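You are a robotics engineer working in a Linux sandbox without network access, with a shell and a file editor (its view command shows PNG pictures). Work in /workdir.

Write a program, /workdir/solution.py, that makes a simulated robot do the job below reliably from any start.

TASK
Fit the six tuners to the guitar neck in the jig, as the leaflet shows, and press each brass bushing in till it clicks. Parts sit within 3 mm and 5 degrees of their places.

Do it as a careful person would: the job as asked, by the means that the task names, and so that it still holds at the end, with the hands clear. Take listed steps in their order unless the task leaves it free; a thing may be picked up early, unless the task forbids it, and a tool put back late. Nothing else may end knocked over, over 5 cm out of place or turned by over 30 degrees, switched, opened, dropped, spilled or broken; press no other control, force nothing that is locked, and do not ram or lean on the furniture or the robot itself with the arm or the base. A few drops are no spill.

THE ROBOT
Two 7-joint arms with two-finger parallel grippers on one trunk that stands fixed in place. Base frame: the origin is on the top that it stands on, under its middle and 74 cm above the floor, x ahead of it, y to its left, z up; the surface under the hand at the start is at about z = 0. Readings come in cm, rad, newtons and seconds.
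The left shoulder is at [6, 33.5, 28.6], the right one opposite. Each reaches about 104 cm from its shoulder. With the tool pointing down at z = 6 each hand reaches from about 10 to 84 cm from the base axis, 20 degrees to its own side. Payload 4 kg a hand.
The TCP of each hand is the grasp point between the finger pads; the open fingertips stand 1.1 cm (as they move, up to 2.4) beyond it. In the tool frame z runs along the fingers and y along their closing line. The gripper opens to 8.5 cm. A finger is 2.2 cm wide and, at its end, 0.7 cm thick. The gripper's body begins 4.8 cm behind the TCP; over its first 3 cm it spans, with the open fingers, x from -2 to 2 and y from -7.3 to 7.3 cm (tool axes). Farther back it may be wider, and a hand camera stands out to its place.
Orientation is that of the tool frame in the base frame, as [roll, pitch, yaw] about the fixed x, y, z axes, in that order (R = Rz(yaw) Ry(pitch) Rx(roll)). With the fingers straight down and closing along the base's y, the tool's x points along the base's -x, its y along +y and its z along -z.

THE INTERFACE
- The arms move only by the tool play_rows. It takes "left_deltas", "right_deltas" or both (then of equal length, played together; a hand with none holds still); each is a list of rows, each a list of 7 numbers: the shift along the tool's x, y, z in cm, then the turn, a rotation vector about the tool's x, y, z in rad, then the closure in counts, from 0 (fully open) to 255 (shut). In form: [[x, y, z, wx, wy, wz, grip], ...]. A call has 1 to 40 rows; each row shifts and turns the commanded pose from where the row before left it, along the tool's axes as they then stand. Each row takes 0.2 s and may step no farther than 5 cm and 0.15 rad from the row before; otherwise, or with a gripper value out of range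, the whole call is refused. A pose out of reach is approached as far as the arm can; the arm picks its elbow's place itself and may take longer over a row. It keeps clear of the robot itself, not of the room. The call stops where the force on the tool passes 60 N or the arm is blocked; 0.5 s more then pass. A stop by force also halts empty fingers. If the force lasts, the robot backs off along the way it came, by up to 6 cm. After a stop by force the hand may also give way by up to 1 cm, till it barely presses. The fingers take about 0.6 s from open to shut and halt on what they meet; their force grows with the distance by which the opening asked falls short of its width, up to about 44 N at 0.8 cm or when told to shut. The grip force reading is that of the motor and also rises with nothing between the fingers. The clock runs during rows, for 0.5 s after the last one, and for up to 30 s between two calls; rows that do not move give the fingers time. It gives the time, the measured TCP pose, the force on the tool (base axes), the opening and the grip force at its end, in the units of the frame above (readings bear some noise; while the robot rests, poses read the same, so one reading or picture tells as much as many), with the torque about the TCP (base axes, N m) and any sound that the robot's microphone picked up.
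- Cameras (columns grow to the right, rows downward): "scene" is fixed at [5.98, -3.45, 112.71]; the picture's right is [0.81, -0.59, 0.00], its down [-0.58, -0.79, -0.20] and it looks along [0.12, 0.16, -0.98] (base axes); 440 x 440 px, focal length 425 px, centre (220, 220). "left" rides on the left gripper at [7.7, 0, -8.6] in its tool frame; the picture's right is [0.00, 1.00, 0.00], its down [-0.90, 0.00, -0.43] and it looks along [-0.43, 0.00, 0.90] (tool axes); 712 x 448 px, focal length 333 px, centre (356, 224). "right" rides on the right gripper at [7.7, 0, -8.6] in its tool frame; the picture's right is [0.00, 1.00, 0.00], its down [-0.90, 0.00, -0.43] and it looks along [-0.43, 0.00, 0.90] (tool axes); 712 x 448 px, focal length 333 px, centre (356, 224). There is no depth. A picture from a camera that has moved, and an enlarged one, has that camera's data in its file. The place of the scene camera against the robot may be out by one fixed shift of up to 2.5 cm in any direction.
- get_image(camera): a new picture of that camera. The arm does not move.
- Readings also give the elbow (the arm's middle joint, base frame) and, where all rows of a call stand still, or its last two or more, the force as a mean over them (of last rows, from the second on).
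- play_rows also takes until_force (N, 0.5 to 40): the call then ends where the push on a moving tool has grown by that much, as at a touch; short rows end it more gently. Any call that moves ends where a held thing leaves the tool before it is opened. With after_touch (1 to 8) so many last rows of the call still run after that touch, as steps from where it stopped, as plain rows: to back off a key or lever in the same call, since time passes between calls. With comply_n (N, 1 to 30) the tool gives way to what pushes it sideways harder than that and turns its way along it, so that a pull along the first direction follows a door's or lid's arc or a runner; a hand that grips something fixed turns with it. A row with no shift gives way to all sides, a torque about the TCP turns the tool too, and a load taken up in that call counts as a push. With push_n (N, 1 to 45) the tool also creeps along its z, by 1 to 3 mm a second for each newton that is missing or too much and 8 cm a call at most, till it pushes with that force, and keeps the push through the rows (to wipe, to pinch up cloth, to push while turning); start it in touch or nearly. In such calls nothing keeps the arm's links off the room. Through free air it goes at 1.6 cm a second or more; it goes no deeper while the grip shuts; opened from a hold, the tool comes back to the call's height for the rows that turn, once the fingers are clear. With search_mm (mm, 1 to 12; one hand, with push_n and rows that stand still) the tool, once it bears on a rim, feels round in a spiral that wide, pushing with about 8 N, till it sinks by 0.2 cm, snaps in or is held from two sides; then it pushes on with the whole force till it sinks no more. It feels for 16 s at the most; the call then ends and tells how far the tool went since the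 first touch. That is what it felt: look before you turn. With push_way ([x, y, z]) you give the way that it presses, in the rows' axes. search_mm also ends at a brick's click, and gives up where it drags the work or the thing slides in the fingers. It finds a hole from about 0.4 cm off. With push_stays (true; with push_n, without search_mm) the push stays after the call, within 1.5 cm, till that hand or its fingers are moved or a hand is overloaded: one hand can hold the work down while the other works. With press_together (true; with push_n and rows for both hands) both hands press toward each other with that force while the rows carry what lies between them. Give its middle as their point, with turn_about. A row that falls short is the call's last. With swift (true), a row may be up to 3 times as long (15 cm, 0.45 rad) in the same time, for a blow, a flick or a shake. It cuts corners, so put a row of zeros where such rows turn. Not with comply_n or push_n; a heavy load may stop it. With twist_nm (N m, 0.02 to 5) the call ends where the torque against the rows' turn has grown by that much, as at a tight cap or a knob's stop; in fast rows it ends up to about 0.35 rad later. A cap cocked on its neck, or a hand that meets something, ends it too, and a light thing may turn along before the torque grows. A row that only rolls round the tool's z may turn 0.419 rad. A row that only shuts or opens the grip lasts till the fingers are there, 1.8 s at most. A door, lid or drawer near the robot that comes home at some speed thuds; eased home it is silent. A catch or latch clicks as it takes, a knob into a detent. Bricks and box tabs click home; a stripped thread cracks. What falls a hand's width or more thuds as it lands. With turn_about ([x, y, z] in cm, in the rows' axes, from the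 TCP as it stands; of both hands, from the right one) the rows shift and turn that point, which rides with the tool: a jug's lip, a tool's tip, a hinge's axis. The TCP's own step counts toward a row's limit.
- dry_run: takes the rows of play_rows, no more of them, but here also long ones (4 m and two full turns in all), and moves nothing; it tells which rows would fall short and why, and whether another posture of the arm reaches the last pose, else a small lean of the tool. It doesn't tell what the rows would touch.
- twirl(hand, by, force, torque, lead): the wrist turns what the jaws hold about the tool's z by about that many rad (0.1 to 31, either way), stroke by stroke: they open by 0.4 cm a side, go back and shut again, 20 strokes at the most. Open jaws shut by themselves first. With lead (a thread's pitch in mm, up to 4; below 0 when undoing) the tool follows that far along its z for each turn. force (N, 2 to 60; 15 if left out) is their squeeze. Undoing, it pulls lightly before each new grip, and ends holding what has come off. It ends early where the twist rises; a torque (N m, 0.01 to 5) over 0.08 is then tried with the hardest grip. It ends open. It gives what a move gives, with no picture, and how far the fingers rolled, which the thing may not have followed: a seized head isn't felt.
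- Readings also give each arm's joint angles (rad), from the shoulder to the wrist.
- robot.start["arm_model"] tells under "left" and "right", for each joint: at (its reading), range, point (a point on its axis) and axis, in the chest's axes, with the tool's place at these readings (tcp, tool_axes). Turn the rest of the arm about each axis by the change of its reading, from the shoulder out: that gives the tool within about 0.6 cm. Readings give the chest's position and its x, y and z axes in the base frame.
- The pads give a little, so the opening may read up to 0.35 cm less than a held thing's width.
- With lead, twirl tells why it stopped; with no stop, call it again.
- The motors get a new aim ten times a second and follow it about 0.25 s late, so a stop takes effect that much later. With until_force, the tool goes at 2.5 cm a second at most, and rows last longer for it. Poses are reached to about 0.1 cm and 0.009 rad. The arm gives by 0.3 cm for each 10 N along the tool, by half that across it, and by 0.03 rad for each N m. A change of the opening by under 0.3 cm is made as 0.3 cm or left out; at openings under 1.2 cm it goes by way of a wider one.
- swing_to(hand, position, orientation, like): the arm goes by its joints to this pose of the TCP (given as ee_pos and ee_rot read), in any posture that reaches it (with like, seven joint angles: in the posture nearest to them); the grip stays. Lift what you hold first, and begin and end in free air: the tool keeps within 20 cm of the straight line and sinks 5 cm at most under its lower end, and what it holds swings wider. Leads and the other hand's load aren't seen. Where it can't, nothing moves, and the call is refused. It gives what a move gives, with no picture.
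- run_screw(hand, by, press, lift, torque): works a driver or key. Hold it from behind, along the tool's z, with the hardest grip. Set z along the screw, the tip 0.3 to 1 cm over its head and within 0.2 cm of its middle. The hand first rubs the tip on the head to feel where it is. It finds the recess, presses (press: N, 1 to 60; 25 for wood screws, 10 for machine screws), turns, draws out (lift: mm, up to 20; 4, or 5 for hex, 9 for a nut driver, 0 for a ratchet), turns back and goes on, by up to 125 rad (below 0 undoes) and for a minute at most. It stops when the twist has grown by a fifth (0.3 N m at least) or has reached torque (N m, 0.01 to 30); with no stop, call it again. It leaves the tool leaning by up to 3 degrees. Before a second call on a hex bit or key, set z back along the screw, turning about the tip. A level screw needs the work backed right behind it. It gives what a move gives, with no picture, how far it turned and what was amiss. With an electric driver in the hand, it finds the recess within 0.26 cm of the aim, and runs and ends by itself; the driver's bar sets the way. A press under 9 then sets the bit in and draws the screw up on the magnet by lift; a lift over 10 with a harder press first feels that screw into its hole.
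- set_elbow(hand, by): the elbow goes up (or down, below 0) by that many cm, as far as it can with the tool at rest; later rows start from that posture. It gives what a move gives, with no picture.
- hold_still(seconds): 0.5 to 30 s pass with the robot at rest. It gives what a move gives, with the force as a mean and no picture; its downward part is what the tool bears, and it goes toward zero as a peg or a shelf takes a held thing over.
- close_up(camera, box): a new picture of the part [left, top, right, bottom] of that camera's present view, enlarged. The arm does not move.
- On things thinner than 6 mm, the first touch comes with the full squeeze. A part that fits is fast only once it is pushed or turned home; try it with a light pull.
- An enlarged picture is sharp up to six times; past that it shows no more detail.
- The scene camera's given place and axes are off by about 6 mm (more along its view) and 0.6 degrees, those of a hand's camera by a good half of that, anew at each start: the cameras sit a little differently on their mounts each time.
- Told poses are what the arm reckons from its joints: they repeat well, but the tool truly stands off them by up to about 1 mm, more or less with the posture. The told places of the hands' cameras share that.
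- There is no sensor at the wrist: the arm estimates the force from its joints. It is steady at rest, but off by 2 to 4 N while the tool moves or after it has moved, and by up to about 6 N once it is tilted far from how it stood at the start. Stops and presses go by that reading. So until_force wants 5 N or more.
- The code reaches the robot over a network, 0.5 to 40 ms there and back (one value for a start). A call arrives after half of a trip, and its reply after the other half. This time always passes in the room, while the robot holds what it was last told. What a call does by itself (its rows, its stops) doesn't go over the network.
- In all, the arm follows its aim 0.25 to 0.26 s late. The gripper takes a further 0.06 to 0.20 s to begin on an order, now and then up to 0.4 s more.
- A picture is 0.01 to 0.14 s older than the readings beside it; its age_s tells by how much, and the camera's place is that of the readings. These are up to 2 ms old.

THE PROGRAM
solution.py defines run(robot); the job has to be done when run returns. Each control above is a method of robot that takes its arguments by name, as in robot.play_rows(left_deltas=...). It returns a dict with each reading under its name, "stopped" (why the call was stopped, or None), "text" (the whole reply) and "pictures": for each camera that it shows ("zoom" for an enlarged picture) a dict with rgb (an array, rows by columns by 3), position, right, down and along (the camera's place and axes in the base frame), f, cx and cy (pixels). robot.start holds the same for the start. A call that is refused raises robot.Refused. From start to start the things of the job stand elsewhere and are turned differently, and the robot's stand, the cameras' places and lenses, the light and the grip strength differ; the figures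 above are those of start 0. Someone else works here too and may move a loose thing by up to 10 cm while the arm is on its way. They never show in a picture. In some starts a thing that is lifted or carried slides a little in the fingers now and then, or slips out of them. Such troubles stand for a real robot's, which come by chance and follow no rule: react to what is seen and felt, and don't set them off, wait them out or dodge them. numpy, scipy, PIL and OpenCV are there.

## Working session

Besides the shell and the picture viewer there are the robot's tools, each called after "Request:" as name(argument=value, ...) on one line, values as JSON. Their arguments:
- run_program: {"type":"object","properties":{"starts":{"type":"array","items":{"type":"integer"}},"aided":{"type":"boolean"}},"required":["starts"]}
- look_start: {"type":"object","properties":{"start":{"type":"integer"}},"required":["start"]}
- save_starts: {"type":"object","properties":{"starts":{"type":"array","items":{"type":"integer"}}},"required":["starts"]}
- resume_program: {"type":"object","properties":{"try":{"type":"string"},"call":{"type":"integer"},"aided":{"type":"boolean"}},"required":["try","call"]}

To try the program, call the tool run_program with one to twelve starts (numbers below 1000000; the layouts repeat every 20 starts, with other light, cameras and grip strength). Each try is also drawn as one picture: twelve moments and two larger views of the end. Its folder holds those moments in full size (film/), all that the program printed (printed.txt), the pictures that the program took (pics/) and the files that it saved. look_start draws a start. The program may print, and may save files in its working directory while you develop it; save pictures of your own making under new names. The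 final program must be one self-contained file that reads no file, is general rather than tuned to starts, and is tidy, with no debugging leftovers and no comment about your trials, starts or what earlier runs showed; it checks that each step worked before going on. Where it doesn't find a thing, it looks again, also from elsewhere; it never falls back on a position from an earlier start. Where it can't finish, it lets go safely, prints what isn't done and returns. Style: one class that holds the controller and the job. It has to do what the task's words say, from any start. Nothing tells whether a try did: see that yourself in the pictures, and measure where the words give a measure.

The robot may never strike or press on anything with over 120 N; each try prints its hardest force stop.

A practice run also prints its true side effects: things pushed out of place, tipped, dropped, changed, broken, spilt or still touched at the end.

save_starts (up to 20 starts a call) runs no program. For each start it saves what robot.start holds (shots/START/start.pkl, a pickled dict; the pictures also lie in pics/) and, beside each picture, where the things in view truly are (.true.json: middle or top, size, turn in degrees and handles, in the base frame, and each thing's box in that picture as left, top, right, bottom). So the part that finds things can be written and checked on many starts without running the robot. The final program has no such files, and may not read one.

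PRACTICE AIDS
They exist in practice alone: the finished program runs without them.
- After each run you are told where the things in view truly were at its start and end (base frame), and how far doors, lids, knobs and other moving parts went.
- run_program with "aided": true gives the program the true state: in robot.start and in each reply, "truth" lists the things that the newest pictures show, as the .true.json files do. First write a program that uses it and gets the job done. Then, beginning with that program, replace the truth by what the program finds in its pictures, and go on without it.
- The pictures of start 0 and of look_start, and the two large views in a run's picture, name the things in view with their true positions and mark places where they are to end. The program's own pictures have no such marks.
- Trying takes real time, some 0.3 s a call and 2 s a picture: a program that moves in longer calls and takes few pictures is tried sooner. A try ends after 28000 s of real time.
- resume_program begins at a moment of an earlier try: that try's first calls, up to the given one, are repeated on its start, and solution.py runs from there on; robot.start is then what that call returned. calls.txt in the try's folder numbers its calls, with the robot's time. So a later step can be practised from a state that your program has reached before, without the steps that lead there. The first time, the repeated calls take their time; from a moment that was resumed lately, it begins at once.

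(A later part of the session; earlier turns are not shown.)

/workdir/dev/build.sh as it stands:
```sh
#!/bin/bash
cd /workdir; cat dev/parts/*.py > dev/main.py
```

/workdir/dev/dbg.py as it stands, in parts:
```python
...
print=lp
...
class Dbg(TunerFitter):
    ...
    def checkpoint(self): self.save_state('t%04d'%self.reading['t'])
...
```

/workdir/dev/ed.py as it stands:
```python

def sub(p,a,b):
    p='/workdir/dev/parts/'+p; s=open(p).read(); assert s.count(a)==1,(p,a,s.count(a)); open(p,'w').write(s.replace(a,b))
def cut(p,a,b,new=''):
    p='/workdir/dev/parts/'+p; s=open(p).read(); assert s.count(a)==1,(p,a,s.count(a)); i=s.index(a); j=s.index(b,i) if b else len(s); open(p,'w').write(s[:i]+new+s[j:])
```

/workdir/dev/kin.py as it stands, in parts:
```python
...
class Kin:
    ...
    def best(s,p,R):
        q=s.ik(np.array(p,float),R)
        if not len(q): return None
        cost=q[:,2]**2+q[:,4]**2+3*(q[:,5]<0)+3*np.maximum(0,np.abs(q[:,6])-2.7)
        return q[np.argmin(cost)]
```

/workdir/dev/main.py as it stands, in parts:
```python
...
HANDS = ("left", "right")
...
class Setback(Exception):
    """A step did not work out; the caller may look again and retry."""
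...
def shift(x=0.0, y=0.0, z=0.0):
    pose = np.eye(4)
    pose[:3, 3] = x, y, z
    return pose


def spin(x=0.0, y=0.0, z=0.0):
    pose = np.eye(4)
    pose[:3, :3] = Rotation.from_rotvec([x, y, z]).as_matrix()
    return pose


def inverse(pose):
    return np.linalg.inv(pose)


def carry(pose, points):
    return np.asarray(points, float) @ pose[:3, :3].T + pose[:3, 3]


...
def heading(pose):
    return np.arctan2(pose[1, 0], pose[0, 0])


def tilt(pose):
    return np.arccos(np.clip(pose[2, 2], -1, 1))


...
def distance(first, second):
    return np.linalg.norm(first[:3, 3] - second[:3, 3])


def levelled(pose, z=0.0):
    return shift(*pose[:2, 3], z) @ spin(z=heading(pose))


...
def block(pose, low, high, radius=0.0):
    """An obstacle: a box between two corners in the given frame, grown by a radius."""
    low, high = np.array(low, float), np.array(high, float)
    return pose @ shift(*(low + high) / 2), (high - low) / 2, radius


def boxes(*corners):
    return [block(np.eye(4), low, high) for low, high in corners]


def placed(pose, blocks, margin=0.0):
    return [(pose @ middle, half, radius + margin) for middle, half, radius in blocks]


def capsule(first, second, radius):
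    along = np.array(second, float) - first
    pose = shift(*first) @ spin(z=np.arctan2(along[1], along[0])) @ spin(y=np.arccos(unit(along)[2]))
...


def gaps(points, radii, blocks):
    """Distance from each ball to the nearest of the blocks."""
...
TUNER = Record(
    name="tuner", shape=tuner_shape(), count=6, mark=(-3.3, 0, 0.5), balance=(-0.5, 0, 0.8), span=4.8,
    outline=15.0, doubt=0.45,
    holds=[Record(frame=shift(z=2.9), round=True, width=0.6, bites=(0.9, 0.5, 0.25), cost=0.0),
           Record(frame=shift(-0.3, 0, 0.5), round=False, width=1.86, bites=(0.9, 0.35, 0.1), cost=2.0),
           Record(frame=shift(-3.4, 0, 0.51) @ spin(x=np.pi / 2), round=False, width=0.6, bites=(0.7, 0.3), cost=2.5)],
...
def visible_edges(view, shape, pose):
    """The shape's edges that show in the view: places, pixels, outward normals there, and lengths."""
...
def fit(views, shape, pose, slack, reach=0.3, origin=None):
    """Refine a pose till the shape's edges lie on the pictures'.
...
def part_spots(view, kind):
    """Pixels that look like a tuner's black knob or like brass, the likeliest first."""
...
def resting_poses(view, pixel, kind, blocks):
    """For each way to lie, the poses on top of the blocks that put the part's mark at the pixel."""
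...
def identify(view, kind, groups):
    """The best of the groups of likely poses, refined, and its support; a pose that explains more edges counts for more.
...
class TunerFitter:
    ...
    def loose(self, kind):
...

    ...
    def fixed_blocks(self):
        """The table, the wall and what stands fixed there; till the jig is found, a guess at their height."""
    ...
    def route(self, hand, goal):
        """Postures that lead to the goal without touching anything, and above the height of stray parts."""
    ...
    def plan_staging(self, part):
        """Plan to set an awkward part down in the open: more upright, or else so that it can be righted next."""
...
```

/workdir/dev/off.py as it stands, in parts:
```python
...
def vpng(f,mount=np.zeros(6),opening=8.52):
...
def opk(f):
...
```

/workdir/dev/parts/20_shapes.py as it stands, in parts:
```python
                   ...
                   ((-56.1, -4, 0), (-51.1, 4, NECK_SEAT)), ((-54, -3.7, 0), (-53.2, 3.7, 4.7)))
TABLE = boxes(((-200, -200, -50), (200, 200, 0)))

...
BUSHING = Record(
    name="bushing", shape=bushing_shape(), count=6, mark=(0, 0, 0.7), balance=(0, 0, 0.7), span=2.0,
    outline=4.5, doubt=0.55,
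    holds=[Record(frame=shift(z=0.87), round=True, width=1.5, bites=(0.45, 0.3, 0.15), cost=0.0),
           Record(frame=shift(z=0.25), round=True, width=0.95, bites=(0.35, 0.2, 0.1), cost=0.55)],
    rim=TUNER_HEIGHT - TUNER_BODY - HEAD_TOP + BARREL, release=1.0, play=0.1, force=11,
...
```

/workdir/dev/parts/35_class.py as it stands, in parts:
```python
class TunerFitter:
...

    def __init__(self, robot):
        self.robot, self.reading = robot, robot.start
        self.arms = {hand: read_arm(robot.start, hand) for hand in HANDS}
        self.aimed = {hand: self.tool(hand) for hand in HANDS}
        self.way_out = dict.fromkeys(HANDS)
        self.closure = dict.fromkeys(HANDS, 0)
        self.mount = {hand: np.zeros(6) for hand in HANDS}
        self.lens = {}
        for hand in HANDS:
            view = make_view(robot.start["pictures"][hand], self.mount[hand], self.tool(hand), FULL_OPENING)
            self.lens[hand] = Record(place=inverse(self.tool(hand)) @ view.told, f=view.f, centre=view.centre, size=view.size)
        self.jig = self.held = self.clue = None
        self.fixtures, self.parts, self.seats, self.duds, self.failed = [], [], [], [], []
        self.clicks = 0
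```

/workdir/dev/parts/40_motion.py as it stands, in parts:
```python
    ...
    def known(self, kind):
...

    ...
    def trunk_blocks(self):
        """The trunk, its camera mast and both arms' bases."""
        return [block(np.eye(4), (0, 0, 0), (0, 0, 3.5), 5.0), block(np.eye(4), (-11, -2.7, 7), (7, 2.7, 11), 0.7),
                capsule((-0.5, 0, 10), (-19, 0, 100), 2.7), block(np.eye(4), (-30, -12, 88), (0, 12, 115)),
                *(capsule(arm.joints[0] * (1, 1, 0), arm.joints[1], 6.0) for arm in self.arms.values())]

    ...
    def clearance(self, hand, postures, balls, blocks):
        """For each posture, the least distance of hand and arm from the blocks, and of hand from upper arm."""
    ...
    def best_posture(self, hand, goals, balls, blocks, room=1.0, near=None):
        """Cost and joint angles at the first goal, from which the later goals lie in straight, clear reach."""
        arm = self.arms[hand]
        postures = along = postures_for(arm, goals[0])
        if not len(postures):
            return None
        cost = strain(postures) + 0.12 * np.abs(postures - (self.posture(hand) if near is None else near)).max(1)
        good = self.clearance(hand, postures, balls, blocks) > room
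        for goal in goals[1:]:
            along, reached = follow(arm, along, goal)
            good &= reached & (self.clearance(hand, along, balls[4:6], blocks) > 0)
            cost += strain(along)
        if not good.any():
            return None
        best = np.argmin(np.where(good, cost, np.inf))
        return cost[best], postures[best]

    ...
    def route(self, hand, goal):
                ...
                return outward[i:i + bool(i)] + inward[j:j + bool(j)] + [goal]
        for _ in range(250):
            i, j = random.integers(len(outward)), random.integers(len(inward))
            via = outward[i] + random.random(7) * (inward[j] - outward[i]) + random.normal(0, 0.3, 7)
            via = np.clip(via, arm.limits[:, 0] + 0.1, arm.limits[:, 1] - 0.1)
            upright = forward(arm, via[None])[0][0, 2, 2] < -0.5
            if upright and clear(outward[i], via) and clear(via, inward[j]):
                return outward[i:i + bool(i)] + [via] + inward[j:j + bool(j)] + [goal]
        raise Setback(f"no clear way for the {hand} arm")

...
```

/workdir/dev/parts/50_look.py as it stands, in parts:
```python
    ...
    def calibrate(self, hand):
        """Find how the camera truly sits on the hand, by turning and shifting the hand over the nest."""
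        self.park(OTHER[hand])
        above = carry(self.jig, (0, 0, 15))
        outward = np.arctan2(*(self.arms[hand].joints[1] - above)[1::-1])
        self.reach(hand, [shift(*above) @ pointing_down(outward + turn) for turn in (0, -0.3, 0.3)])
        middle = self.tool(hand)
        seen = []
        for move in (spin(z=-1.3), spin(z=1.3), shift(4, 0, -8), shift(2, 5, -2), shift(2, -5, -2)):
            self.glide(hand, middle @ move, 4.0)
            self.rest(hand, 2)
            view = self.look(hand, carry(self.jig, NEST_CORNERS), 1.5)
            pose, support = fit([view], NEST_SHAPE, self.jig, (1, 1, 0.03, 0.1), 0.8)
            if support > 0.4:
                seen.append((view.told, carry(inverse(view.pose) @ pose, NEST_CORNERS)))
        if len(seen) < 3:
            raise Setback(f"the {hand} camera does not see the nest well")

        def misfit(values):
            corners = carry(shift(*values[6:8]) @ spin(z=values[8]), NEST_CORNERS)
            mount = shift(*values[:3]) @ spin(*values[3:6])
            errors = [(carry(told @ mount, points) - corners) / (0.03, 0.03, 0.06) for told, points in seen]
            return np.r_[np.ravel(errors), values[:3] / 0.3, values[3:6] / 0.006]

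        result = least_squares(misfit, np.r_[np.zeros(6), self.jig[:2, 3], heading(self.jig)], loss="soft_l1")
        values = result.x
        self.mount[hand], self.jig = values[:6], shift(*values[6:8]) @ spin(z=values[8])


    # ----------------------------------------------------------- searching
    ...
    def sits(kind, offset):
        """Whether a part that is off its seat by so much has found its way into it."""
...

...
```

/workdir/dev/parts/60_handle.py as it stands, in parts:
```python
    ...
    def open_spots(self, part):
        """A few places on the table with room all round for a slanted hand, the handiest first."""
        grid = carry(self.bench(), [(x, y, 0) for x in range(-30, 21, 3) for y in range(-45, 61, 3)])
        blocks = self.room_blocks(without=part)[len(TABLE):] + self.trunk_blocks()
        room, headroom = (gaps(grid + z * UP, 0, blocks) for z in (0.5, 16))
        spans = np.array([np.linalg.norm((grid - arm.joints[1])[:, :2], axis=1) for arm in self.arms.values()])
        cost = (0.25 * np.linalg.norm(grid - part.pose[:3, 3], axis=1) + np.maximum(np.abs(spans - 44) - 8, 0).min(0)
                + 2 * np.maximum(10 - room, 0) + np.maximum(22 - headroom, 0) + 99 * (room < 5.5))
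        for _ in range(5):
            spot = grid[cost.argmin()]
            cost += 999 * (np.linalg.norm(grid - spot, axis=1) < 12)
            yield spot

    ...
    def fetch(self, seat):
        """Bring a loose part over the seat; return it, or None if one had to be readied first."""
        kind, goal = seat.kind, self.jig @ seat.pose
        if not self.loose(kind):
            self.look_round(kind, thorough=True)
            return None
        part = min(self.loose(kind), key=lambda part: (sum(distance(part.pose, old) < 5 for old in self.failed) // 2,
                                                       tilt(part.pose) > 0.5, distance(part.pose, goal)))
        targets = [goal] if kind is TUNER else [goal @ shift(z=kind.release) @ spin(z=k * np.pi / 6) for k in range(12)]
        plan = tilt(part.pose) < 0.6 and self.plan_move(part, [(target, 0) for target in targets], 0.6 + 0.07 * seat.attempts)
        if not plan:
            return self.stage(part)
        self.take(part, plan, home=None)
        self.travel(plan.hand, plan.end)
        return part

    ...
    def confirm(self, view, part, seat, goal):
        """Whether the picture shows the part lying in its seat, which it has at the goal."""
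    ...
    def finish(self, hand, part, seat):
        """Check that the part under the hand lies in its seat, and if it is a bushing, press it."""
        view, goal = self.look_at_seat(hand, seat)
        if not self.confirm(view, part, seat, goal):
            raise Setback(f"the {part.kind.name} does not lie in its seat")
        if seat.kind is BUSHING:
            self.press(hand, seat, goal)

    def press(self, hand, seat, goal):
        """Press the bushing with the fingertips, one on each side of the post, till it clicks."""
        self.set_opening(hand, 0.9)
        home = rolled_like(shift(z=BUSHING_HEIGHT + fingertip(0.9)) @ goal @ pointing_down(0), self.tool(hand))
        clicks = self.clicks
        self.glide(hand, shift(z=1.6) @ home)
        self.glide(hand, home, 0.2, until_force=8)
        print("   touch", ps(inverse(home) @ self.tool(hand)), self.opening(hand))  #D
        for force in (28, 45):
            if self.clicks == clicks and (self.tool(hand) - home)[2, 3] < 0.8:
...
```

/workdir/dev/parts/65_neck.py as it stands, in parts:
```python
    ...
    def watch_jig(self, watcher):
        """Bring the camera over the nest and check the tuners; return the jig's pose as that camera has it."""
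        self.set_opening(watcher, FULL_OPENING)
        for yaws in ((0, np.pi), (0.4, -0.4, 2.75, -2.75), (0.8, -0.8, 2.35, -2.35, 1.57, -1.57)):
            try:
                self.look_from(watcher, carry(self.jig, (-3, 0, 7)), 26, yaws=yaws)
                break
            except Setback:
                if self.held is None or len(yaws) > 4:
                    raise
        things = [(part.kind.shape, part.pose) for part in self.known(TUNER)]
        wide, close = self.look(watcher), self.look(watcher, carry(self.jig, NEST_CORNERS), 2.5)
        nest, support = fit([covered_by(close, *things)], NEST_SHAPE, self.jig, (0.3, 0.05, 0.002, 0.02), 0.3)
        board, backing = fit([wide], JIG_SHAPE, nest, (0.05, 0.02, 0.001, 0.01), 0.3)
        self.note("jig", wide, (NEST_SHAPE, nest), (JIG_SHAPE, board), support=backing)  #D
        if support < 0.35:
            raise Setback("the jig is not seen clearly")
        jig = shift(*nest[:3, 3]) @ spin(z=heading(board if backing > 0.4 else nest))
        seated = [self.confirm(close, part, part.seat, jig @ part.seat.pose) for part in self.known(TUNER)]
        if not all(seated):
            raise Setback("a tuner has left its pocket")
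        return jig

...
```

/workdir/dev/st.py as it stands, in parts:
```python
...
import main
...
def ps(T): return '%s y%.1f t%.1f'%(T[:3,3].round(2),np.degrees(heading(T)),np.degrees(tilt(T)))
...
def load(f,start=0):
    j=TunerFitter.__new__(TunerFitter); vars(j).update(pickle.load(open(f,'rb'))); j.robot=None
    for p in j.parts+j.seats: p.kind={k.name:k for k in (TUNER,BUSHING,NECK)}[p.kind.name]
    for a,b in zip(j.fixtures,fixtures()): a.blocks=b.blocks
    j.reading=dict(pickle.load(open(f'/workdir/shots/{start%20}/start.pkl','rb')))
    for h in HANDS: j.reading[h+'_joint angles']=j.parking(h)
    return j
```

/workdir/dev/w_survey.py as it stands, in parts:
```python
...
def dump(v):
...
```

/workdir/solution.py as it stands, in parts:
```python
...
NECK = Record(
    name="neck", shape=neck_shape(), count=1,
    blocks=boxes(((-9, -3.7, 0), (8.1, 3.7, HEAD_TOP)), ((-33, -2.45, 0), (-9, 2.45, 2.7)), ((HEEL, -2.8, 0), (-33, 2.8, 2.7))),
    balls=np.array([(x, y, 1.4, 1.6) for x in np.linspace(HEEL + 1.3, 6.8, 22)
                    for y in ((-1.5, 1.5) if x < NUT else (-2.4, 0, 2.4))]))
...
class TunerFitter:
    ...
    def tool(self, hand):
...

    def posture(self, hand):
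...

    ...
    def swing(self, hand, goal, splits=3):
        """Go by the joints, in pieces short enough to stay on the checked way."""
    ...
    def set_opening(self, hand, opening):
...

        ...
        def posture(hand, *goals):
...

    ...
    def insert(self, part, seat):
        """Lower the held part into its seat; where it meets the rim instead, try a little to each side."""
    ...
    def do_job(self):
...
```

```bash
cd /workdir; cat > /tmp/t.py <<'E'
from st import *
import off
j=load('runs/031_start5/t0123.state',5)
print(ps(j.jig)); 
for p in j.parts: print(p.kind.name,ps(p.pose))
v=off.vpng('runs/034_start25/pics/108_zoom.png')
for px in part_spots(v,TUNER)[:1]:
    pose,s=identify(v,TUNER,list(resting_poses(v,px,TUNER,j.fixed_blocks()))); print(ps(pose),s)
part=j.loose(TUNER)[0]; j.parts=[p for p in j.parts if p.kind is not TUNER]+[part]; part.pose=pose
j.failed=[]; j.held=None
for a in range(4):
    t=time.time(); plan=j.plan_staging(part)
    print(plan.hand,plan.cost,ps(part.pose@plan.grip),plan.back,plan.start,ps(plan.target),time.time()-t)
    t=time.time()
    try: print(j.route(plan.hand,plan.start))
    except Setback as e: print(e)
    print(time.time()-t)
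    j.failed.append(part.pose@plan.grip)
pickle.dump(vars(j),open('/tmp/s25.state','wb'))
E
dev/pd /tmp/t.py
```

```text
[29.15 -4.83  0.  ] y134.9 t0.0
neck [38.96  0.81  0.02] y135.7 t0.1
tuner [47.45 20.44  0.  ] y-19.1 t0.2
tuner [28.62 11.07 -0.  ] y-96.6 t0.0
bushing [ 26.   -15.04  -0.  ] y0.0 t0.0
bushing [ 29.73 -33.17  -0.  ] y0.0 t0.0
tuner [21.92 16.93 -0.  ] y79.8 t0.1
tuner [12.97  7.06  0.  ] y-111.2 t0.1
tuner [27.94 22.87 -0.  ] y56.8 t0.2
tuner [ 11.13 -14.61   0.  ] y97.6 t0.0
bushing [ 14.3 -22.4  -0. ] y-0.0 t0.0
bushing [ 19.63 -28.47  -0.  ] y0.0 t0.0
bushing [ 23.28 -18.24  -0.  ] y0.0 t0.0
bushing [ 44.43 -35.42   0.8 ] y-0.0 t0.0
[  9.   -12.48   0.94] y101.8 t90.0 0.5597188557089343
left 5.363169216132475 [  5.01 -13.31   2.47] y11.8 t132.0 6.0 [ 2.309  1.096  0.492  1.309  0.242  1.315 -2.282] [ -1.98 -16.1    0.  ] y90.0 t0.0 0.9524385929107666
no clear way for the left arm
9.213413000106812
left 5.5991985371735 [  4.82 -13.35   2.64] y-168.2 t132.0 6.0 [2.311 1.095 0.492 1.303 0.242 1.322 0.86 ] [ -1.98 -16.1    0.  ] y90.0 t0.0 0.8562700748443604
no clear way for the left arm
8.452359676361084
left 5.863169216132475 [  5.01 -13.31   2.47] y11.8 t132.0 6.0 [ 2.309  1.096  0.492  1.309  0.242  1.315 -2.282] [ -1.98 -16.1    0.  ] y90.0 t0.0 0.8358895778656006
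no clear way for the left arm
8.913714408874512
left 6.0991985371735 [  4.82 -13.35   2.64] y-168.2 t132.0 6.0 [2.311 1.095 0.492 1.303 0.242 1.322 0.86 ] [ -1.98 -16.1    0.  ] y90.0 t0.0 0.8950104713439941
no clear way for the left arm
8.655125617980957
```

```bash
cd /workdir; cp -r dev/parts dev/parts_old4; cat > /tmp/e.py <<'E'
from ed import *
sub('40_motion.py','''        """The trunk, its camera mast and both arms' bases."""''','''        """The trunk, its camera mast and both arms' bases; no arm is to reach round behind the mast."""''')
sub('40_motion.py','''                capsule((-0.5, 0, 10), (-19, 0, 100), 2.7), block(np.eye(4), (-30, -12, 88), (0, 12, 115)),
''','''                block(shift(-0.5, 0, 10) @ spin(y=-0.203), (-60, 0, 0), (0, 0, 92), 2.7),
                block(np.eye(4), (-30, -12, 88), (0, 12, 115)),
''')
sub('40_motion.py','''        good = self.clearance(hand, postures, balls, blocks) > room
''','''        cost += sum(np.abs(postures - old)[:, :4].max(1) < 0.35 for old in self.unreached[hand]) * 2.0
        good = self.clearance(hand, postures, balls, blocks) > room
''')
sub('40_motion.py','''        raise Setback(f"no clear way for the {hand} arm")''','''        self.unreached[hand].append(goal)
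        raise Setback(f"no clear way for the {hand} arm")''')
sub('35_class.py','''        self.lens = {}
''','''        self.unreached = {hand: [] for hand in HANDS}
        self.lens = {}
''')
sub('50_look.py','''        result = least_squares(misfit, np.r_[np.zeros(6), self.jig[:2, 3], heading(self.jig)], loss="soft_l1")
        values = result.x
        self.mount[hand], self.jig = values[:6], shift(*values[6:8]) @ spin(z=values[8])

''','''        best = least_squares(misfit, np.r_[np.zeros(6), self.jig[:2, 3], heading(self.jig)], loss="soft_l1").x
        self.mount[hand], self.jig = best[:6], shift(*best[6:8]) @ spin(z=best[8])
''')
sub('60_handle.py','''        part = min(self.loose(kind), key=lambda part: (sum(distance(part.pose, old) < 5 for old in self.failed) // 2,
                                                       tilt(part.pose) > 0.5, distance(part.pose, goal)))
''','''        part = min(self.loose(kind), key=rank)
''')
sub('60_handle.py','''        """Bring a loose part over the seat; return it, or None if one had to be readied first."""
''','''        """Bring a loose part over the seat; return it, or None if one had to be readied first.

        Parts that are in the way at the nest come first, and those that have given trouble last.
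        """
        def rank(part):
            aside = gaps(carry(part.pose, kind.balls[:, :3]), kind.balls[:, 3], placed(self.jig, NEST_SPACE)).min() > 0
            return (sum(distance(part.pose, old) < 5 for old in self.failed) // 2, aside, tilt(part.pose) > 0.5,
                    distance(part.pose, goal))

''')
sub('20_shapes.py','''TABLE = boxes(''','''NEST_SPACE = boxes(((-8, -7.5, 0), (8, 7.5, 8)))
TABLE = boxes(''')
sub('60_handle.py','''        if seat.kind is BUSHING:
            self.press(hand, seat, goal)
''','''        if seat.kind is BUSHING:
            self.press(hand, seat, goal)
        else:
            self.check_tuners(view, goal @ inverse(seat.pose))

    def check_tuners(self, view, jig):
        """Make sure that the fitted tuners in the view still lie in their pockets."""
        shown = [seat for seat in self.seats if seat.kind is TUNER and seat.done
                 and visible_edges(view, TUNER.shape, jig @ seat.pose).lengths.sum() > TUNER.outline]
        if not all([self.confirm(view, seat.part, seat, jig @ seat.pose) for seat in shown]):
            raise Setback("a tuner has left its pocket")
''')
sub('65_neck.py','''        seated = [self.confirm(close, part, part.seat, jig @ part.seat.pose) for part in self.known(TUNER)]
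        if not all(seated):
            raise Setback("a tuner has left its pocket")
''','''        self.check_tuners(close, jig)
''')
E
dev/pd /tmp/e.py; sh dev/build.sh; sed -i 's/^    for a,b in zip(j.fixtures/    j.unreached={h:[] for h in HANDS}; j.failed=getattr(j,"failed",[])\n&/' dev/st.py; dev/pd /tmp/t.py | tail -12
cat > /tmp/t2.py <<'E'
from st import *
import off,re
res=[]
for s in (9,10,12,13,14,15,17,18,19):
    d=f'runs/033_start{s}'; j=load(sorted(glob.glob(d+'/*.state'))[0],s); k=0; row=[]
    L=[l.split() for l in open(d+'/log.txt') if re.match(r'\s+\d+ (confirm|seat|jig) ',l)]
    for a,b in zip(L,L[1:]):
        if b[1]=='confirm' and a[1]=='seat' and k<6:
            v,(pose,)=off.opk(d+'/o%03d.pk'%int(b[0])); seen=off.opk(d+'/o%03d.pk'%int(a[0]))[1][0]
            k=min(range(6),key=lambda i:distance(seen@j.seats[i].pose,pose))
            for seat in j.seats[:k]:
                goal=seen@seat.pose; goal=levelled(goal,goal[2,3]); n=visible_edges(v,TUNER.shape,goal).lengths.sum()
                p,su=fit([v],TUNER.shape,goal,(0.1,0.03,0.03,0.05),0.2)
                row.append('%.0f:%.2f%s'%(n,su,'' if j.sits(TUNER,inverse(goal)@p) else '!'))
            row.append('|'); k+=1
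    print(s,' '.join(row))
E
dev/pd /tmp/t2.py
```

```text
right 6.974820321223769 [  4.82 -13.35   2.64] y-168.2 t132.0 6.0 [2.891 0.785 0.293 2.314 0.462 0.781 0.288] [ -1.98 -16.1    0.  ] y-90.0 t0.0 0.8647980690002441
[array([-0.666, -0.15 ,  0.   ,  2.05 ,  0.   ,  1.24 ,  2.   ]), array([ 2.196, -0.269,  0.016,  2.384,  0.08 ,  1.012,  2.099]), array([2.845, 0.44 , 0.404, 2.449, 0.59 , 0.938, 0.406]), array([2.891, 0.785, 0.293, 2.314, 0.462, 0.781, 0.288])]
3.0312063694000244
right 7.064089549908121 [  4.72 -13.37   2.2 ] y11.8 t120.0 6.0 [-2.847  1.286  0.987  2.181 -0.308  0.914 -2.006] [ -1.98 -16.1    0.  ] y135.0 t0.0 0.8890087604522705
[array([-2.788,  1.14 ,  1.14 ,  2.212, -0.167,  1.012, -1.975]), array([-2.847,  1.286,  0.987,  2.181, -0.308,  0.914, -2.006])]
0.4013371467590332
right 7.474820321223769 [  4.82 -13.35   2.64] y-168.2 t132.0 6.0 [2.891 0.785 0.293 2.314 0.462 0.781 0.288] [ -1.98 -16.1    0.  ] y-90.0 t0.0 0.8603262901306152
[array([-0.666, -0.15 ,  0.   ,  2.05 ,  0.   ,  1.24 ,  2.   ]), array([ 2.196, -0.269,  0.016,  2.384,  0.08 ,  1.012,  2.099]), array([2.845, 0.44 , 0.404, 2.449, 0.59 , 0.938, 0.406]), array([2.891, 0.785, 0.293, 2.314, 0.462, 0.781, 0.288])]
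2.943960666656494
right 7.564089549908121 [  4.72 -13.37   2.2 ] y11.8 t120.0 6.0 [-2.847  1.286  0.987  2.181 -0.308  0.914 -2.006] [ -1.98 -16.1    0.  ] y135.0 t0.0 0.8461158275604248
[array([-2.788,  1.14 ,  1.14 ,  2.212, -0.167,  1.012, -1.975]), array([-2.847,  1.286,  0.987,  2.181, -0.308,  0.914, -2.006])]
0.3919193744659424
9 | 15:0.75 | 21:0.77 21:0.77 | 2:0.38 10:0.61 21:0.57 | 13:0.69 3:0.53 0:0.00 20:0.77 | 0:0.00 0:0.00 2:0.61 23:0.73 23:0.73 |
10 | 14:0.70 | 1:0.99 11:0.64 | 4:0.55 9:0.59 18:0.58 | 0:0.00 5:0.60 13:0.58 24:0.67 | 0:0.00 0:0.00 5:0.62 24:0.68 24:0.69 |
12 | 22:0.80 | 21:0.74 21:0.81 | 2:0.39 0:0.00 0:0.00 | 4:0.74! 1:0.00 19:0.66 21:0.70 | 21:0.68 21:0.71 21:0.70 22:0.69 24:0.69 |
13 | 20:0.82 | 24:0.72 23:0.76 | 2:0.61 11:0.62 21:0.60 | 24:0.70 23:0.67 3:0.46 23:0.70 | 0:0.00 0:0.00 3:0.60 24:0.68 24:0.69 |
14 | 23:0.72 | 10:0.72 15:0.78 | 3:0.62 10:0.57 20:0.62 | 0:0.00 3:0.56 13:0.64 24:0.70 | 6:0.58! 4:0.55 9:0.56 25:0.70 23:0.72 |
15 | 20:0.79 | 22:0.76 22:0.82 | 3:0.53 11:0.64 20:0.63 | 18:0.70 4:0.56! 4:0.78 19:0.75 | 1:0.00 0:0.00 5:0.62 24:0.71 24:0.70 |
17 | 23:0.68 | 21:0.66 23:0.67 | 6:0.49 2:0.55 5:0.50 | 3:0.55 8:0.59 3:0.52 23:0.69 | 1:0.00 0:0.00 4:0.69 25:0.74 24:0.72 |
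18 | 17:0.73 | 21:0.71 23:0.71 | 0:0.00 1:0.00 0:0.00 | 6:0.63 9:0.66 9:0.65 23:0.74 | 23:0.69 21:0.75 8:0.60 22:0.65 22:0.75 |
19 | 23:0.72 | 25:0.69 23:0.75 | 3:0.59 0:0.00 2:0.63! | 11:0.66 14:0.66 10:0.68 23:0.74 | 0:0.00 6:0.59! 8:0.65 22:0.69 24:0.71 |
```

```bash
cd /workdir; cat > /tmp/e.py <<'E'
from ed import *
sub('60_handle.py','''                + 2 * np.maximum(10 - room, 0) + np.maximum(22 - headroom, 0) + 99 * (room < 5.5))''',
'''                + 2 * np.maximum(10 - room, 0) + np.maximum(22 - headroom, 0) + 99 * (room < 5.5)
                + np.maximum(24 - np.linalg.norm(grid, axis=1), 0))''')
E
dev/pd /tmp/e.py; sh dev/build.sh; dev/pd /tmp/t.py | tail -12 | cut -c1-150 | grep right; for f in runs/03[0-3]_*/log.txt; do grep -B4 -A1 "slipped" $f | grep -E "^plan|>>|  at |held|down" | cut -c1-110 | sed "s|^|$(echo $f | cut -d/ -f2) |"; done | head -70
```

```text
right 5.51298204602326 [  4.82 -13.35   2.64] y-168.2 t132.0 6.0 [2.891 0.785 0.293 2.314 0.462 0.781 0.288] [ 38.28 -52.22   0.  ] y0.0 t0.0 0.876670
right 6.01298204602326 [  4.82 -13.35   2.64] y-168.2 t132.0 6.0 [2.891 0.785 0.293 2.314 0.462 0.781 0.288] [ 38.28 -52.22   0.  ] y0.0 t0.0 0.979341
right 6.4048080187593 [  4.72 -13.37   2.2 ] y11.8 t120.0 6.0 [-2.847  1.286  0.987  2.181 -0.308  0.914 -2.006] [ 38.28 -52.22   0.  ] y45.0 t0.0 1.0
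right 6.9048080187593 [  4.72 -13.37   2.2 ] y11.8 t120.0 6.0 [-2.847  1.286  0.987  2.181 -0.308  0.914 -2.006] [ 38.28 -52.22   0.  ] y45.0 t0.0 1.0
030_start0    >> swing_to ['stopped (left hand): the held thing left the tool; the commanded pose is now the measured one
030_start0      at 244.4
030_start5    >> play_rows ['stopped in row 3 (right hand): the held thing left the tool; the commanded pose is now the m
030_start5      at 323.9
031_start0    >> play_rows ['stopped in row 3 (left hand): the held thing left the tool; the commanded pose is now the me
031_start0      at 761.2
031_start11    >> swing_to ['stopped (right hand): the held thing left the tool; the commanded pose is now the measured on
031_start11      at 236.3
031_start11    >> swing_to ['heard: thud', 'stopped (left hand): the held thing left the tool; the commanded pose is now t
031_start11      at 531.2
031_start11    >> swing_to ['stopped (right hand): the held thing left the tool; the commanded pose is now the measured on
031_start11      at 595.9
031_start5    >> swing_to ['stopped (right hand): the held thing left the tool; the commanded pose is now the measured on
031_start5      at 276.4
032_start4    >> play_rows ['stopped in row 3 (left hand): the held thing left the tool; the commanded pose is now the me
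032_start4      at 140.0
032_start4 plan tuner [59.79 28.13 -0.01] y22.4 t0.2 right 11.43 [-2.    0.    3.89] y0.0 t48.0 tight 5.08 6.0 t 273
032_start4      at 331.2
032_start6    >> swing_to ['stopped (right hand): the held thing left the tool; the commanded pose is now the measured on
032_start6      at 902.6
032_start6    >> swing_to ['heard: thud', 'stopped (right hand): the held thing left the tool; the commanded pose is now 
032_start6      at 979.4
033_start13    >> play_rows ['stopped in row 3 (left hand): the held thing left the tool; the commanded pose is now the me
033_start13      at 150.7
033_start14    >> swing_to ['stopped (left hand): the held thing left the tool; the commanded pose is now the measured one
033_start14      at 819.1
033_start17    >> swing_to ['stopped (right hand): the held thing left the tool; the commanded pose is now the measured on
033_start17      at 358.4
033_start17    >> play_rows ['stopped in row 1 (right hand): the held thing left the tool; the commanded pose is now the m
033_start17      at 768.0
033_start18    >> play_rows ['stopped in row 3 (left hand): the held thing left the tool; the commanded pose is now the me
033_start18      at 309.1
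```

```bash
cd /workdir; cat > dev/wrap_drop.py <<'E'
"""Practice only: opens the fingers at random moments of a carry, to exercise the recovery code."""
import sys
sys.path.insert(0,'/workdir/dev')
from dbg import *
RATE,MOST,NECK_RATE=0.4,6,0.0
class Drop(Dbg):
    drops=0
    def travel(self,hand,goal):
        part=self.held
        if part is None or part.hand!=hand or self.drops>=MOST or np.random.random()>(NECK_RATE if part.kind is NECK else RATE):
            return super().travel(hand,goal)
        way=[self.posture(hand)]+self.route(hand,goal); u=min(np.random.uniform(0,1.15),1)*(len(way)-1)*.9999; k=int(u)
        for q in way[1:k+1]+[way[k]+(u-k)*(way[k+1]-way[k])]: self.swing(hand,q)
        self.drops+=1
        print('  DROP',part.kind.name,ps(inverse(self.jig)@self.tool(hand)@part.in_hand))
        self.set_opening(hand,part.width+1.0); self.set_opening(hand,0)
        print('!still held'); super().travel(hand,goal)
def run(robot):
    j=Drop(robot); j.do_job(); j.checkpoint()
E
cp dev/wrap_drop.py solution.py; cat dev/sumlog.py
```

```text
import sys,re,glob
for r in sys.argv[1:]:
  for d in sorted(glob.glob('/workdir/runs/'+r+'*')):
    L=open(d+'/log.txt').read().split('\n'); out=[]; 
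    for l in L:
        if l.startswith('plan'):
            m=re.search(r'tight (\S+) (\S+)',l); out.append(' '+l.split()[1][0].upper()+('!' if m and float(m[1])>.5 else ''))
        elif l.startswith('   down'): out.append('.')
        elif l.startswith('  set down'): out.append('s')
        elif l.startswith('   push'): out.append('p')
        elif l.startswith('Setback'): out.append('<'+('slip' if 'slipped' in l else 'X')+'>')
    print(d.split('/')[-1],''.join(out))
```

Request:
run_program(starts=[5,0,4,1])

```text
start 5: the program ran to its end; ended at 1479 s after 701 calls; force stops 0; side effects: tn bush2 on the floor; picture: runs/035_start5/film.png
truly, at the start (base frame, cm): fretted guitar neck middle [56.5, -16.2, 1.4], turned -44.0 degrees; tuner middle [27.2, 21.7, 1.9], turned -33.0 degrees; tuner middle [13.7, 8.7, 1.9], turned 158.0 degrees; tuner middle [45.8, 21.1, 1.9], turned -109.0 degrees; tuner middle [11.3, -16.1, 1.9], turned 8.0 degrees; tuner middle [28.7, 12.8, 1.9], turned 173.0 degrees; tuner middle [21.8, 15.6, 1.9], turned -10.0 degrees; brass bushing middle [14.3, -22.4, 0.6], turned 38.0 degrees; brass bushing middle [29.7, -33.0, 0.6], turned 44.0 degrees; brass bushing middle [25.9, -14.9, 0.6], turned 19.0 degrees; brass bushing middle [19.6, -28.4, 0.6], turned 115.0 degrees; brass bushing middle [44.3, -35.3, 1.4], turned -140.0 degrees; brass bushing middle [23.2, -18.2, 0.6], turned 135.0 degrees; leaflet middle [65.9, 0.3, 13.3], turned -48.0 degrees; nut blanks carton middle [37.6, 33.4, 4.2], turned -48.0 degrees
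truly, at the end (base frame, cm): fretted guitar neck middle [46.5, -22.2, 4.5], turned -45.0 degrees; tuner middle [34.7, -5.0, 3.9], turned 135.0 degrees; tuner middle [26.6, -7.4, 3.9], turned -45.0 degrees; tuner middle [31.7, -2.3, 3.9], turned 136.0 degrees; tuner middle [28.7, 0.4, 3.9], turned 135.0 degrees; tuner middle [29.3, -10.3, 3.9], turned -45.0 degrees; tuner middle [23.9, -4.4, 3.9], turned -45.0 degrees; brass bushing middle [25.9, -10.2, 0.6], turned 43.0 degrees; brass bushing middle [27.7, -6.3, 4.4], turned 68.0 degrees; brass bushing middle [30.4, -9.2, 4.4], turned 171.0 degrees; brass bushing middle [25.0, -3.3, 4.4], turned -64.0 degrees; brass bushing middle [33.6, -6.1, 4.4], turned -77.0 degrees; fret wire carton middle [24.9, 46.1, 4.2], turned -43.0 degrees
Setback: the tuner slipped out of the fingers.
Setback: the bushing has moved.
Setback: the bushing slipped out of the fingers.
Setback: the bushing slipped out of the fingers.
Setback: there is no way to take the bushing.
Setback: the bushing slipped out of the fingers.
Setback: the grip on the bushing failed.
Setback: the bushing slipped out of the fingers.
Setback: there is no way to take the bushing.
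REFUSED right [[ 1.11   0.597 -0.073  2.077  0.435  0.948  0.311]
 [ 0.319  1.016  0.515  1.585  0.346  1.349 -2.425]] it found no way there; nothing moved
Setback: the bushing slipped out of the fingers.
Setback: there is no way to take the bushing.
Setback: there is no way to take the bushing.
Setback: there is no way to take the bushing.
Setback: there is no way to take the bushing.
Setback: there is no way to take the bushing.
Setback: there is no way to take the bushing.
Setback: there is no way to take the bushing.
Setback: there is no way to take the bushing.
Not done: bushing (far row, place 2), bushing (far row, place 3)

start 0: the program ran to its end; ended at 1386 s after 774 calls; force stops 0; side effects: none; picture: runs/035_start0/film.png
truly, at the start (base frame, cm): fretted guitar neck middle [44.2, -10.2, 1.4], turned -92.0 degrees; tuner middle [47.7, 37.3, 1.9], turned -159.0 degrees; tuner middle [26.2, 37.3, 1.9], turned 131.0 degrees; tuner middle [38.1, 39.3, 1.9], turned 45.0 degrees; tuner middle [58.3, 26.9, 1.9], turned -90.0 degrees; tuner middle [38.9, 31.6, 1.9], turned 60.0 degrees; tuner middle [42.8, 51.0, 1.9], turned 9.0 degrees; brass bushing middle [53.4, 22.9, 0.6], turned 84.0 degrees; brass bushing middle [26.1, -20.3, 0.6], turned 69.0 degrees; brass bushing middle [26.0, -12.1, 0.7], turned 88.0 degrees; fret wire carton middle [65.2, 60.0, 4.2], turned -88.0 degrees; nut blanks carton middle [65.2, 42.0, 4.2], turned -93.0 degrees; leaflet middle [66.2, -0.3, 13.3], turned -91.0 degrees
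truly, at the end (base frame, cm): fretted guitar neck middle [32.3, -3.6, 4.5], turned -90.0 degrees; tuner middle [35.7, 25.0, 3.9], turned 90.0 degrees; tuner middle [35.8, 21.0, 3.9], turned 90.0 degrees; tuner middle [28.6, 21.0, 3.9], turned -90.0 degrees; tuner middle [36.0, 17.0, 3.9], turned 91.0 degrees; tuner middle [28.4, 17.0, 3.9], turned -91.0 degrees; tuner middle [28.8, 25.0, 3.9], turned -91.0 degrees; brass bushing middle [30.2, 21.0, 4.4], turned 96.0 degrees; brass bushing middle [34.3, 21.0, 4.4], turned 116.0 degrees; brass bushing middle [30.4, 25.0, 4.4], turned -66.0 degrees; brass bushing middle [34.5, 17.0, 4.4], turned 69.0 degrees; brass bushing middle [34.1, 25.0, 4.4], turned 79.0 degrees; brass bushing middle [30.0, 17.0, 4.4], turned -81.0 degrees
Setback: the tuner slipped out of the fingers.
Setback: the tuner slipped out of the fingers.
Setback: the tuner slipped out of the fingers.
Setback: the tuner slipped out of the fingers.
Setback: the tuner slipped out of the fingers.
Setback: the tuner slipped out of the fingers.
Setback: the tuner slipped out of the fingers.
REFUSED left [[-2.065  0.906 -0.962  2.32  -0.147  0.737  2.187]
 [-0.793  0.711  0.03   1.778 -0.468  1.185 -0.452]] it found no way there; nothing moved
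Setback: the tuner slipped out of the fingers.
The job is done.

start 4: the program ran to its end; ended at 1254 s after 447 calls; force stops 0; side effects: none; picture: runs/035_start4/film.png
truly, at the start (base frame, cm): fretted guitar neck middle [45.2, -3.1, 1.4], turned -90.0 degrees; tuner middle [35.5, 55.4, 1.9], turned 123.0 degrees; tuner middle [40.7, 45.9, 1.9], turned -75.0 degrees; tuner middle [13.7, 2.8, 1.9], turned 6.0 degrees; tuner middle [52.4, 17.2, 1.9], turned 160.0 degrees; tuner middle [44.9, 37.7, 1.9], turned 19.0 degrees; tuner middle [58.3, 27.5, 1.9], turned -67.0 degrees; brass bushing middle [26.6, 12.8, 0.6], turned 91.0 degrees; brass bushing middle [30.1, 35.4, 0.6], turned -30.0 degrees; strap pins carton middle [65.2, -43.0, 21.0], turned -98.0 degrees; leaflet middle [65.6, 3.0, 13.3], turned -90.0 degrees; dots carton middle [65.2, -36.0, 4.2], turned -90.0 degrees; nut blanks carton middle [65.2, 42.0, 4.2], turned -93.0 degrees
truly, at the end (base frame, cm): fretted guitar neck middle [45.3, -3.1, 1.4], turned -90.0 degrees; tuner middle [36.0, 17.0, 3.9], turned 90.0 degrees; tuner middle [41.1, 24.3, 1.0], turned 160.0 degrees; tuner middle [28.4, 17.0, 3.9], turned -90.0 degrees; tuner middle [28.7, 21.0, 3.9], turned -90.0 degrees; tuner middle [28.7, 25.0, 3.9], turned -90.0 degrees; tuner middle [39.2, 29.9, 1.0], turned 94.0 degrees; brass bushing middle [23.9, 23.0, 0.6], turned -54.0 degrees; brass bushing middle [26.6, 12.8, 0.6], turned 91.0 degrees; brass bushing middle [25.0, -6.8, 0.6], turned -150.0 degrees; brass bushing middle [30.1, 35.4, 0.6], turned -30.0 degrees; brass bushing middle [21.2, 8.2, 1.4], turned -87.0 degrees
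REFUSED right [[ 1.279  0.955  0.454  1.297  0.255  0.372  2.21 ]
 [ 0.856  0.889 -0.175  1.197 -0.581  0.527 -2.067]] it found no way there; nothing moved
REFUSED right [[ 1.279  0.955  0.454  1.297  0.255  0.372  2.21 ]
 [ 1.067  0.922  0.139  1.247 -0.163  0.449  0.071]] it found no way there; nothing moved
REFUSED right [[ 1.061  0.923  0.129  1.244 -0.145  0.452  0.056]
 [ 0.856  0.889 -0.175  1.197 -0.581  0.527 -2.067]] it found no way there; nothing moved
Setback: the tuner slipped out of the fingers.
Setback: the tuner slipped out of the fingers.
Setback: the tuner slipped out of the fingers.
Setback: the tuner slipped out of the fingers.
Setback: the fingers do not get round the tuner.
Setback: the fingers do not get round the tuner.
Setback: the tuner slipped out of the fingers.
Setback: there is no way to take the tuner.
Setback: there is no way to take the tuner.
Setback: there is no way to take the tuner.
Setback: there is no way to take the tuner.
Setback: the tuner lies otherwise than was thought.
Setback: there is no way to take the tuner.
Setback: there is no way to take the tuner.
Setback: there is no way to take the tuner.
Setback: the tuner lies otherwise than was thought.
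Setback: there is no way to take the tuner.
Setback: there is no way to take the tuner.
Setback: there is no way to take the tuner.
Not done: tuner (far row, place 2), tuner (far row, place 3), neck (on the jig), bushing (near row, place 1), bushing (near row, place 2), bushing (near row, place 3), bushing (far row, place 1), bushing (far row, place 2), bushing (far row, place 3)

start 1: the program ran to its end; ended at 1168 s after 406 calls; force stops 0; side effects: none; picture: runs/035_start1/film.png
truly, at the start (base frame, cm): fretted guitar neck middle [55.4, -12.7, 1.4], turned -45.0 degrees; tuner middle [10.9, 18.9, 1.9], turned -26.0 degrees; tuner middle [18.0, -17.1, 1.9], turned 71.0 degrees; tuner middle [23.3, 6.5, 1.9], turned 145.0 degrees; tuner middle [16.8, 10.7, 1.9], turned 9.0 degrees; tuner middle [26.4, 15.4, 1.9], turned -164.0 degrees; tuner middle [25.1, 24.2, 1.9], turned -162.0 degrees; brass bushing middle [42.8, 9.2, 0.6], turned -118.0 degrees; brass bushing middle [47.4, -14.3, 0.6], turned 108.0 degrees; brass bushing middle [24.4, -18.0, 0.6], turned 64.0 degrees; brass bushing middle [32.5, -30.4, 0.6], turned -78.0 degrees; brass bushing middle [36.6, -39.0, 0.6], turned 171.0 degrees; brass bushing middle [50.0, -39.0, 0.6], turned 38.0 degrees; leaflet middle [65.5, 6.0, 13.3], turned -45.0 degrees; nut blanks carton middle [37.6, 33.4, 4.2], turned -48.0 degrees
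truly, at the end (base frame, cm): fretted guitar neck middle [55.4, -12.6, 1.4], turned -45.0 degrees; tuner middle [34.6, -4.9, 3.9], turned 135.0 degrees; tuner middle [29.3, -10.3, 3.9], turned -45.0 degrees; tuner middle [26.6, -7.3, 3.9], turned -45.0 degrees; tuner middle [30.8, 3.6, 1.0], turned 106.0 degrees; tuner middle [23.9, -4.4, 3.9], turned -45.0 degrees; tuner middle [31.7, -2.3, 3.9], turned 135.0 degrees; brass bushing middle [42.8, 9.2, 0.6], turned -118.0 degrees; brass bushing middle [47.4, -14.3, 0.6], turned 108.0 degrees; brass bushing middle [24.4, -18.0, 0.6], turned 64.0 degrees; brass bushing middle [32.5, -30.4, 0.6], turned -78.0 degrees; brass bushing middle [36.6, -39.0, 0.6], turned 171.0 degrees; brass bushing middle [50.0, -39.0, 0.6], turned 38.0 degrees; fret wire carton middle [24.9, 46.1, 4.2], turned -43.0 degrees
Setback: the tuner slipped out of the fingers.
Setback: there is no way to take the tuner.
Setback: the tuner slipped out of the fingers.
Setback: the tuner slipped out of the fingers.
Setback: the tuner slipped out of the fingers.
Setback: there is no way to take the tuner.
Setback: there is no way to take the tuner.
Setback: the tuner lies otherwise than was thought.
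Setback: there is no way to take the tuner.
Setback: there is no way to take the tuner.
Setback: there is no way to take the tuner.
Setback: there is no way to take the tuner.
Setback: there is no way to take the tuner.
Setback: there is no way to take the tuner.
Setback: there is no way to take the tuner.
Setback: there is no way to take the tuner.
Not done: tuner (far row, place 3), neck (on the jig), bushing (near row, place 1), bushing (near row, place 2), bushing (near row, place 3), bushing (far row, place 1), bushing (far row, place 2), bushing (far row, place 3)
```

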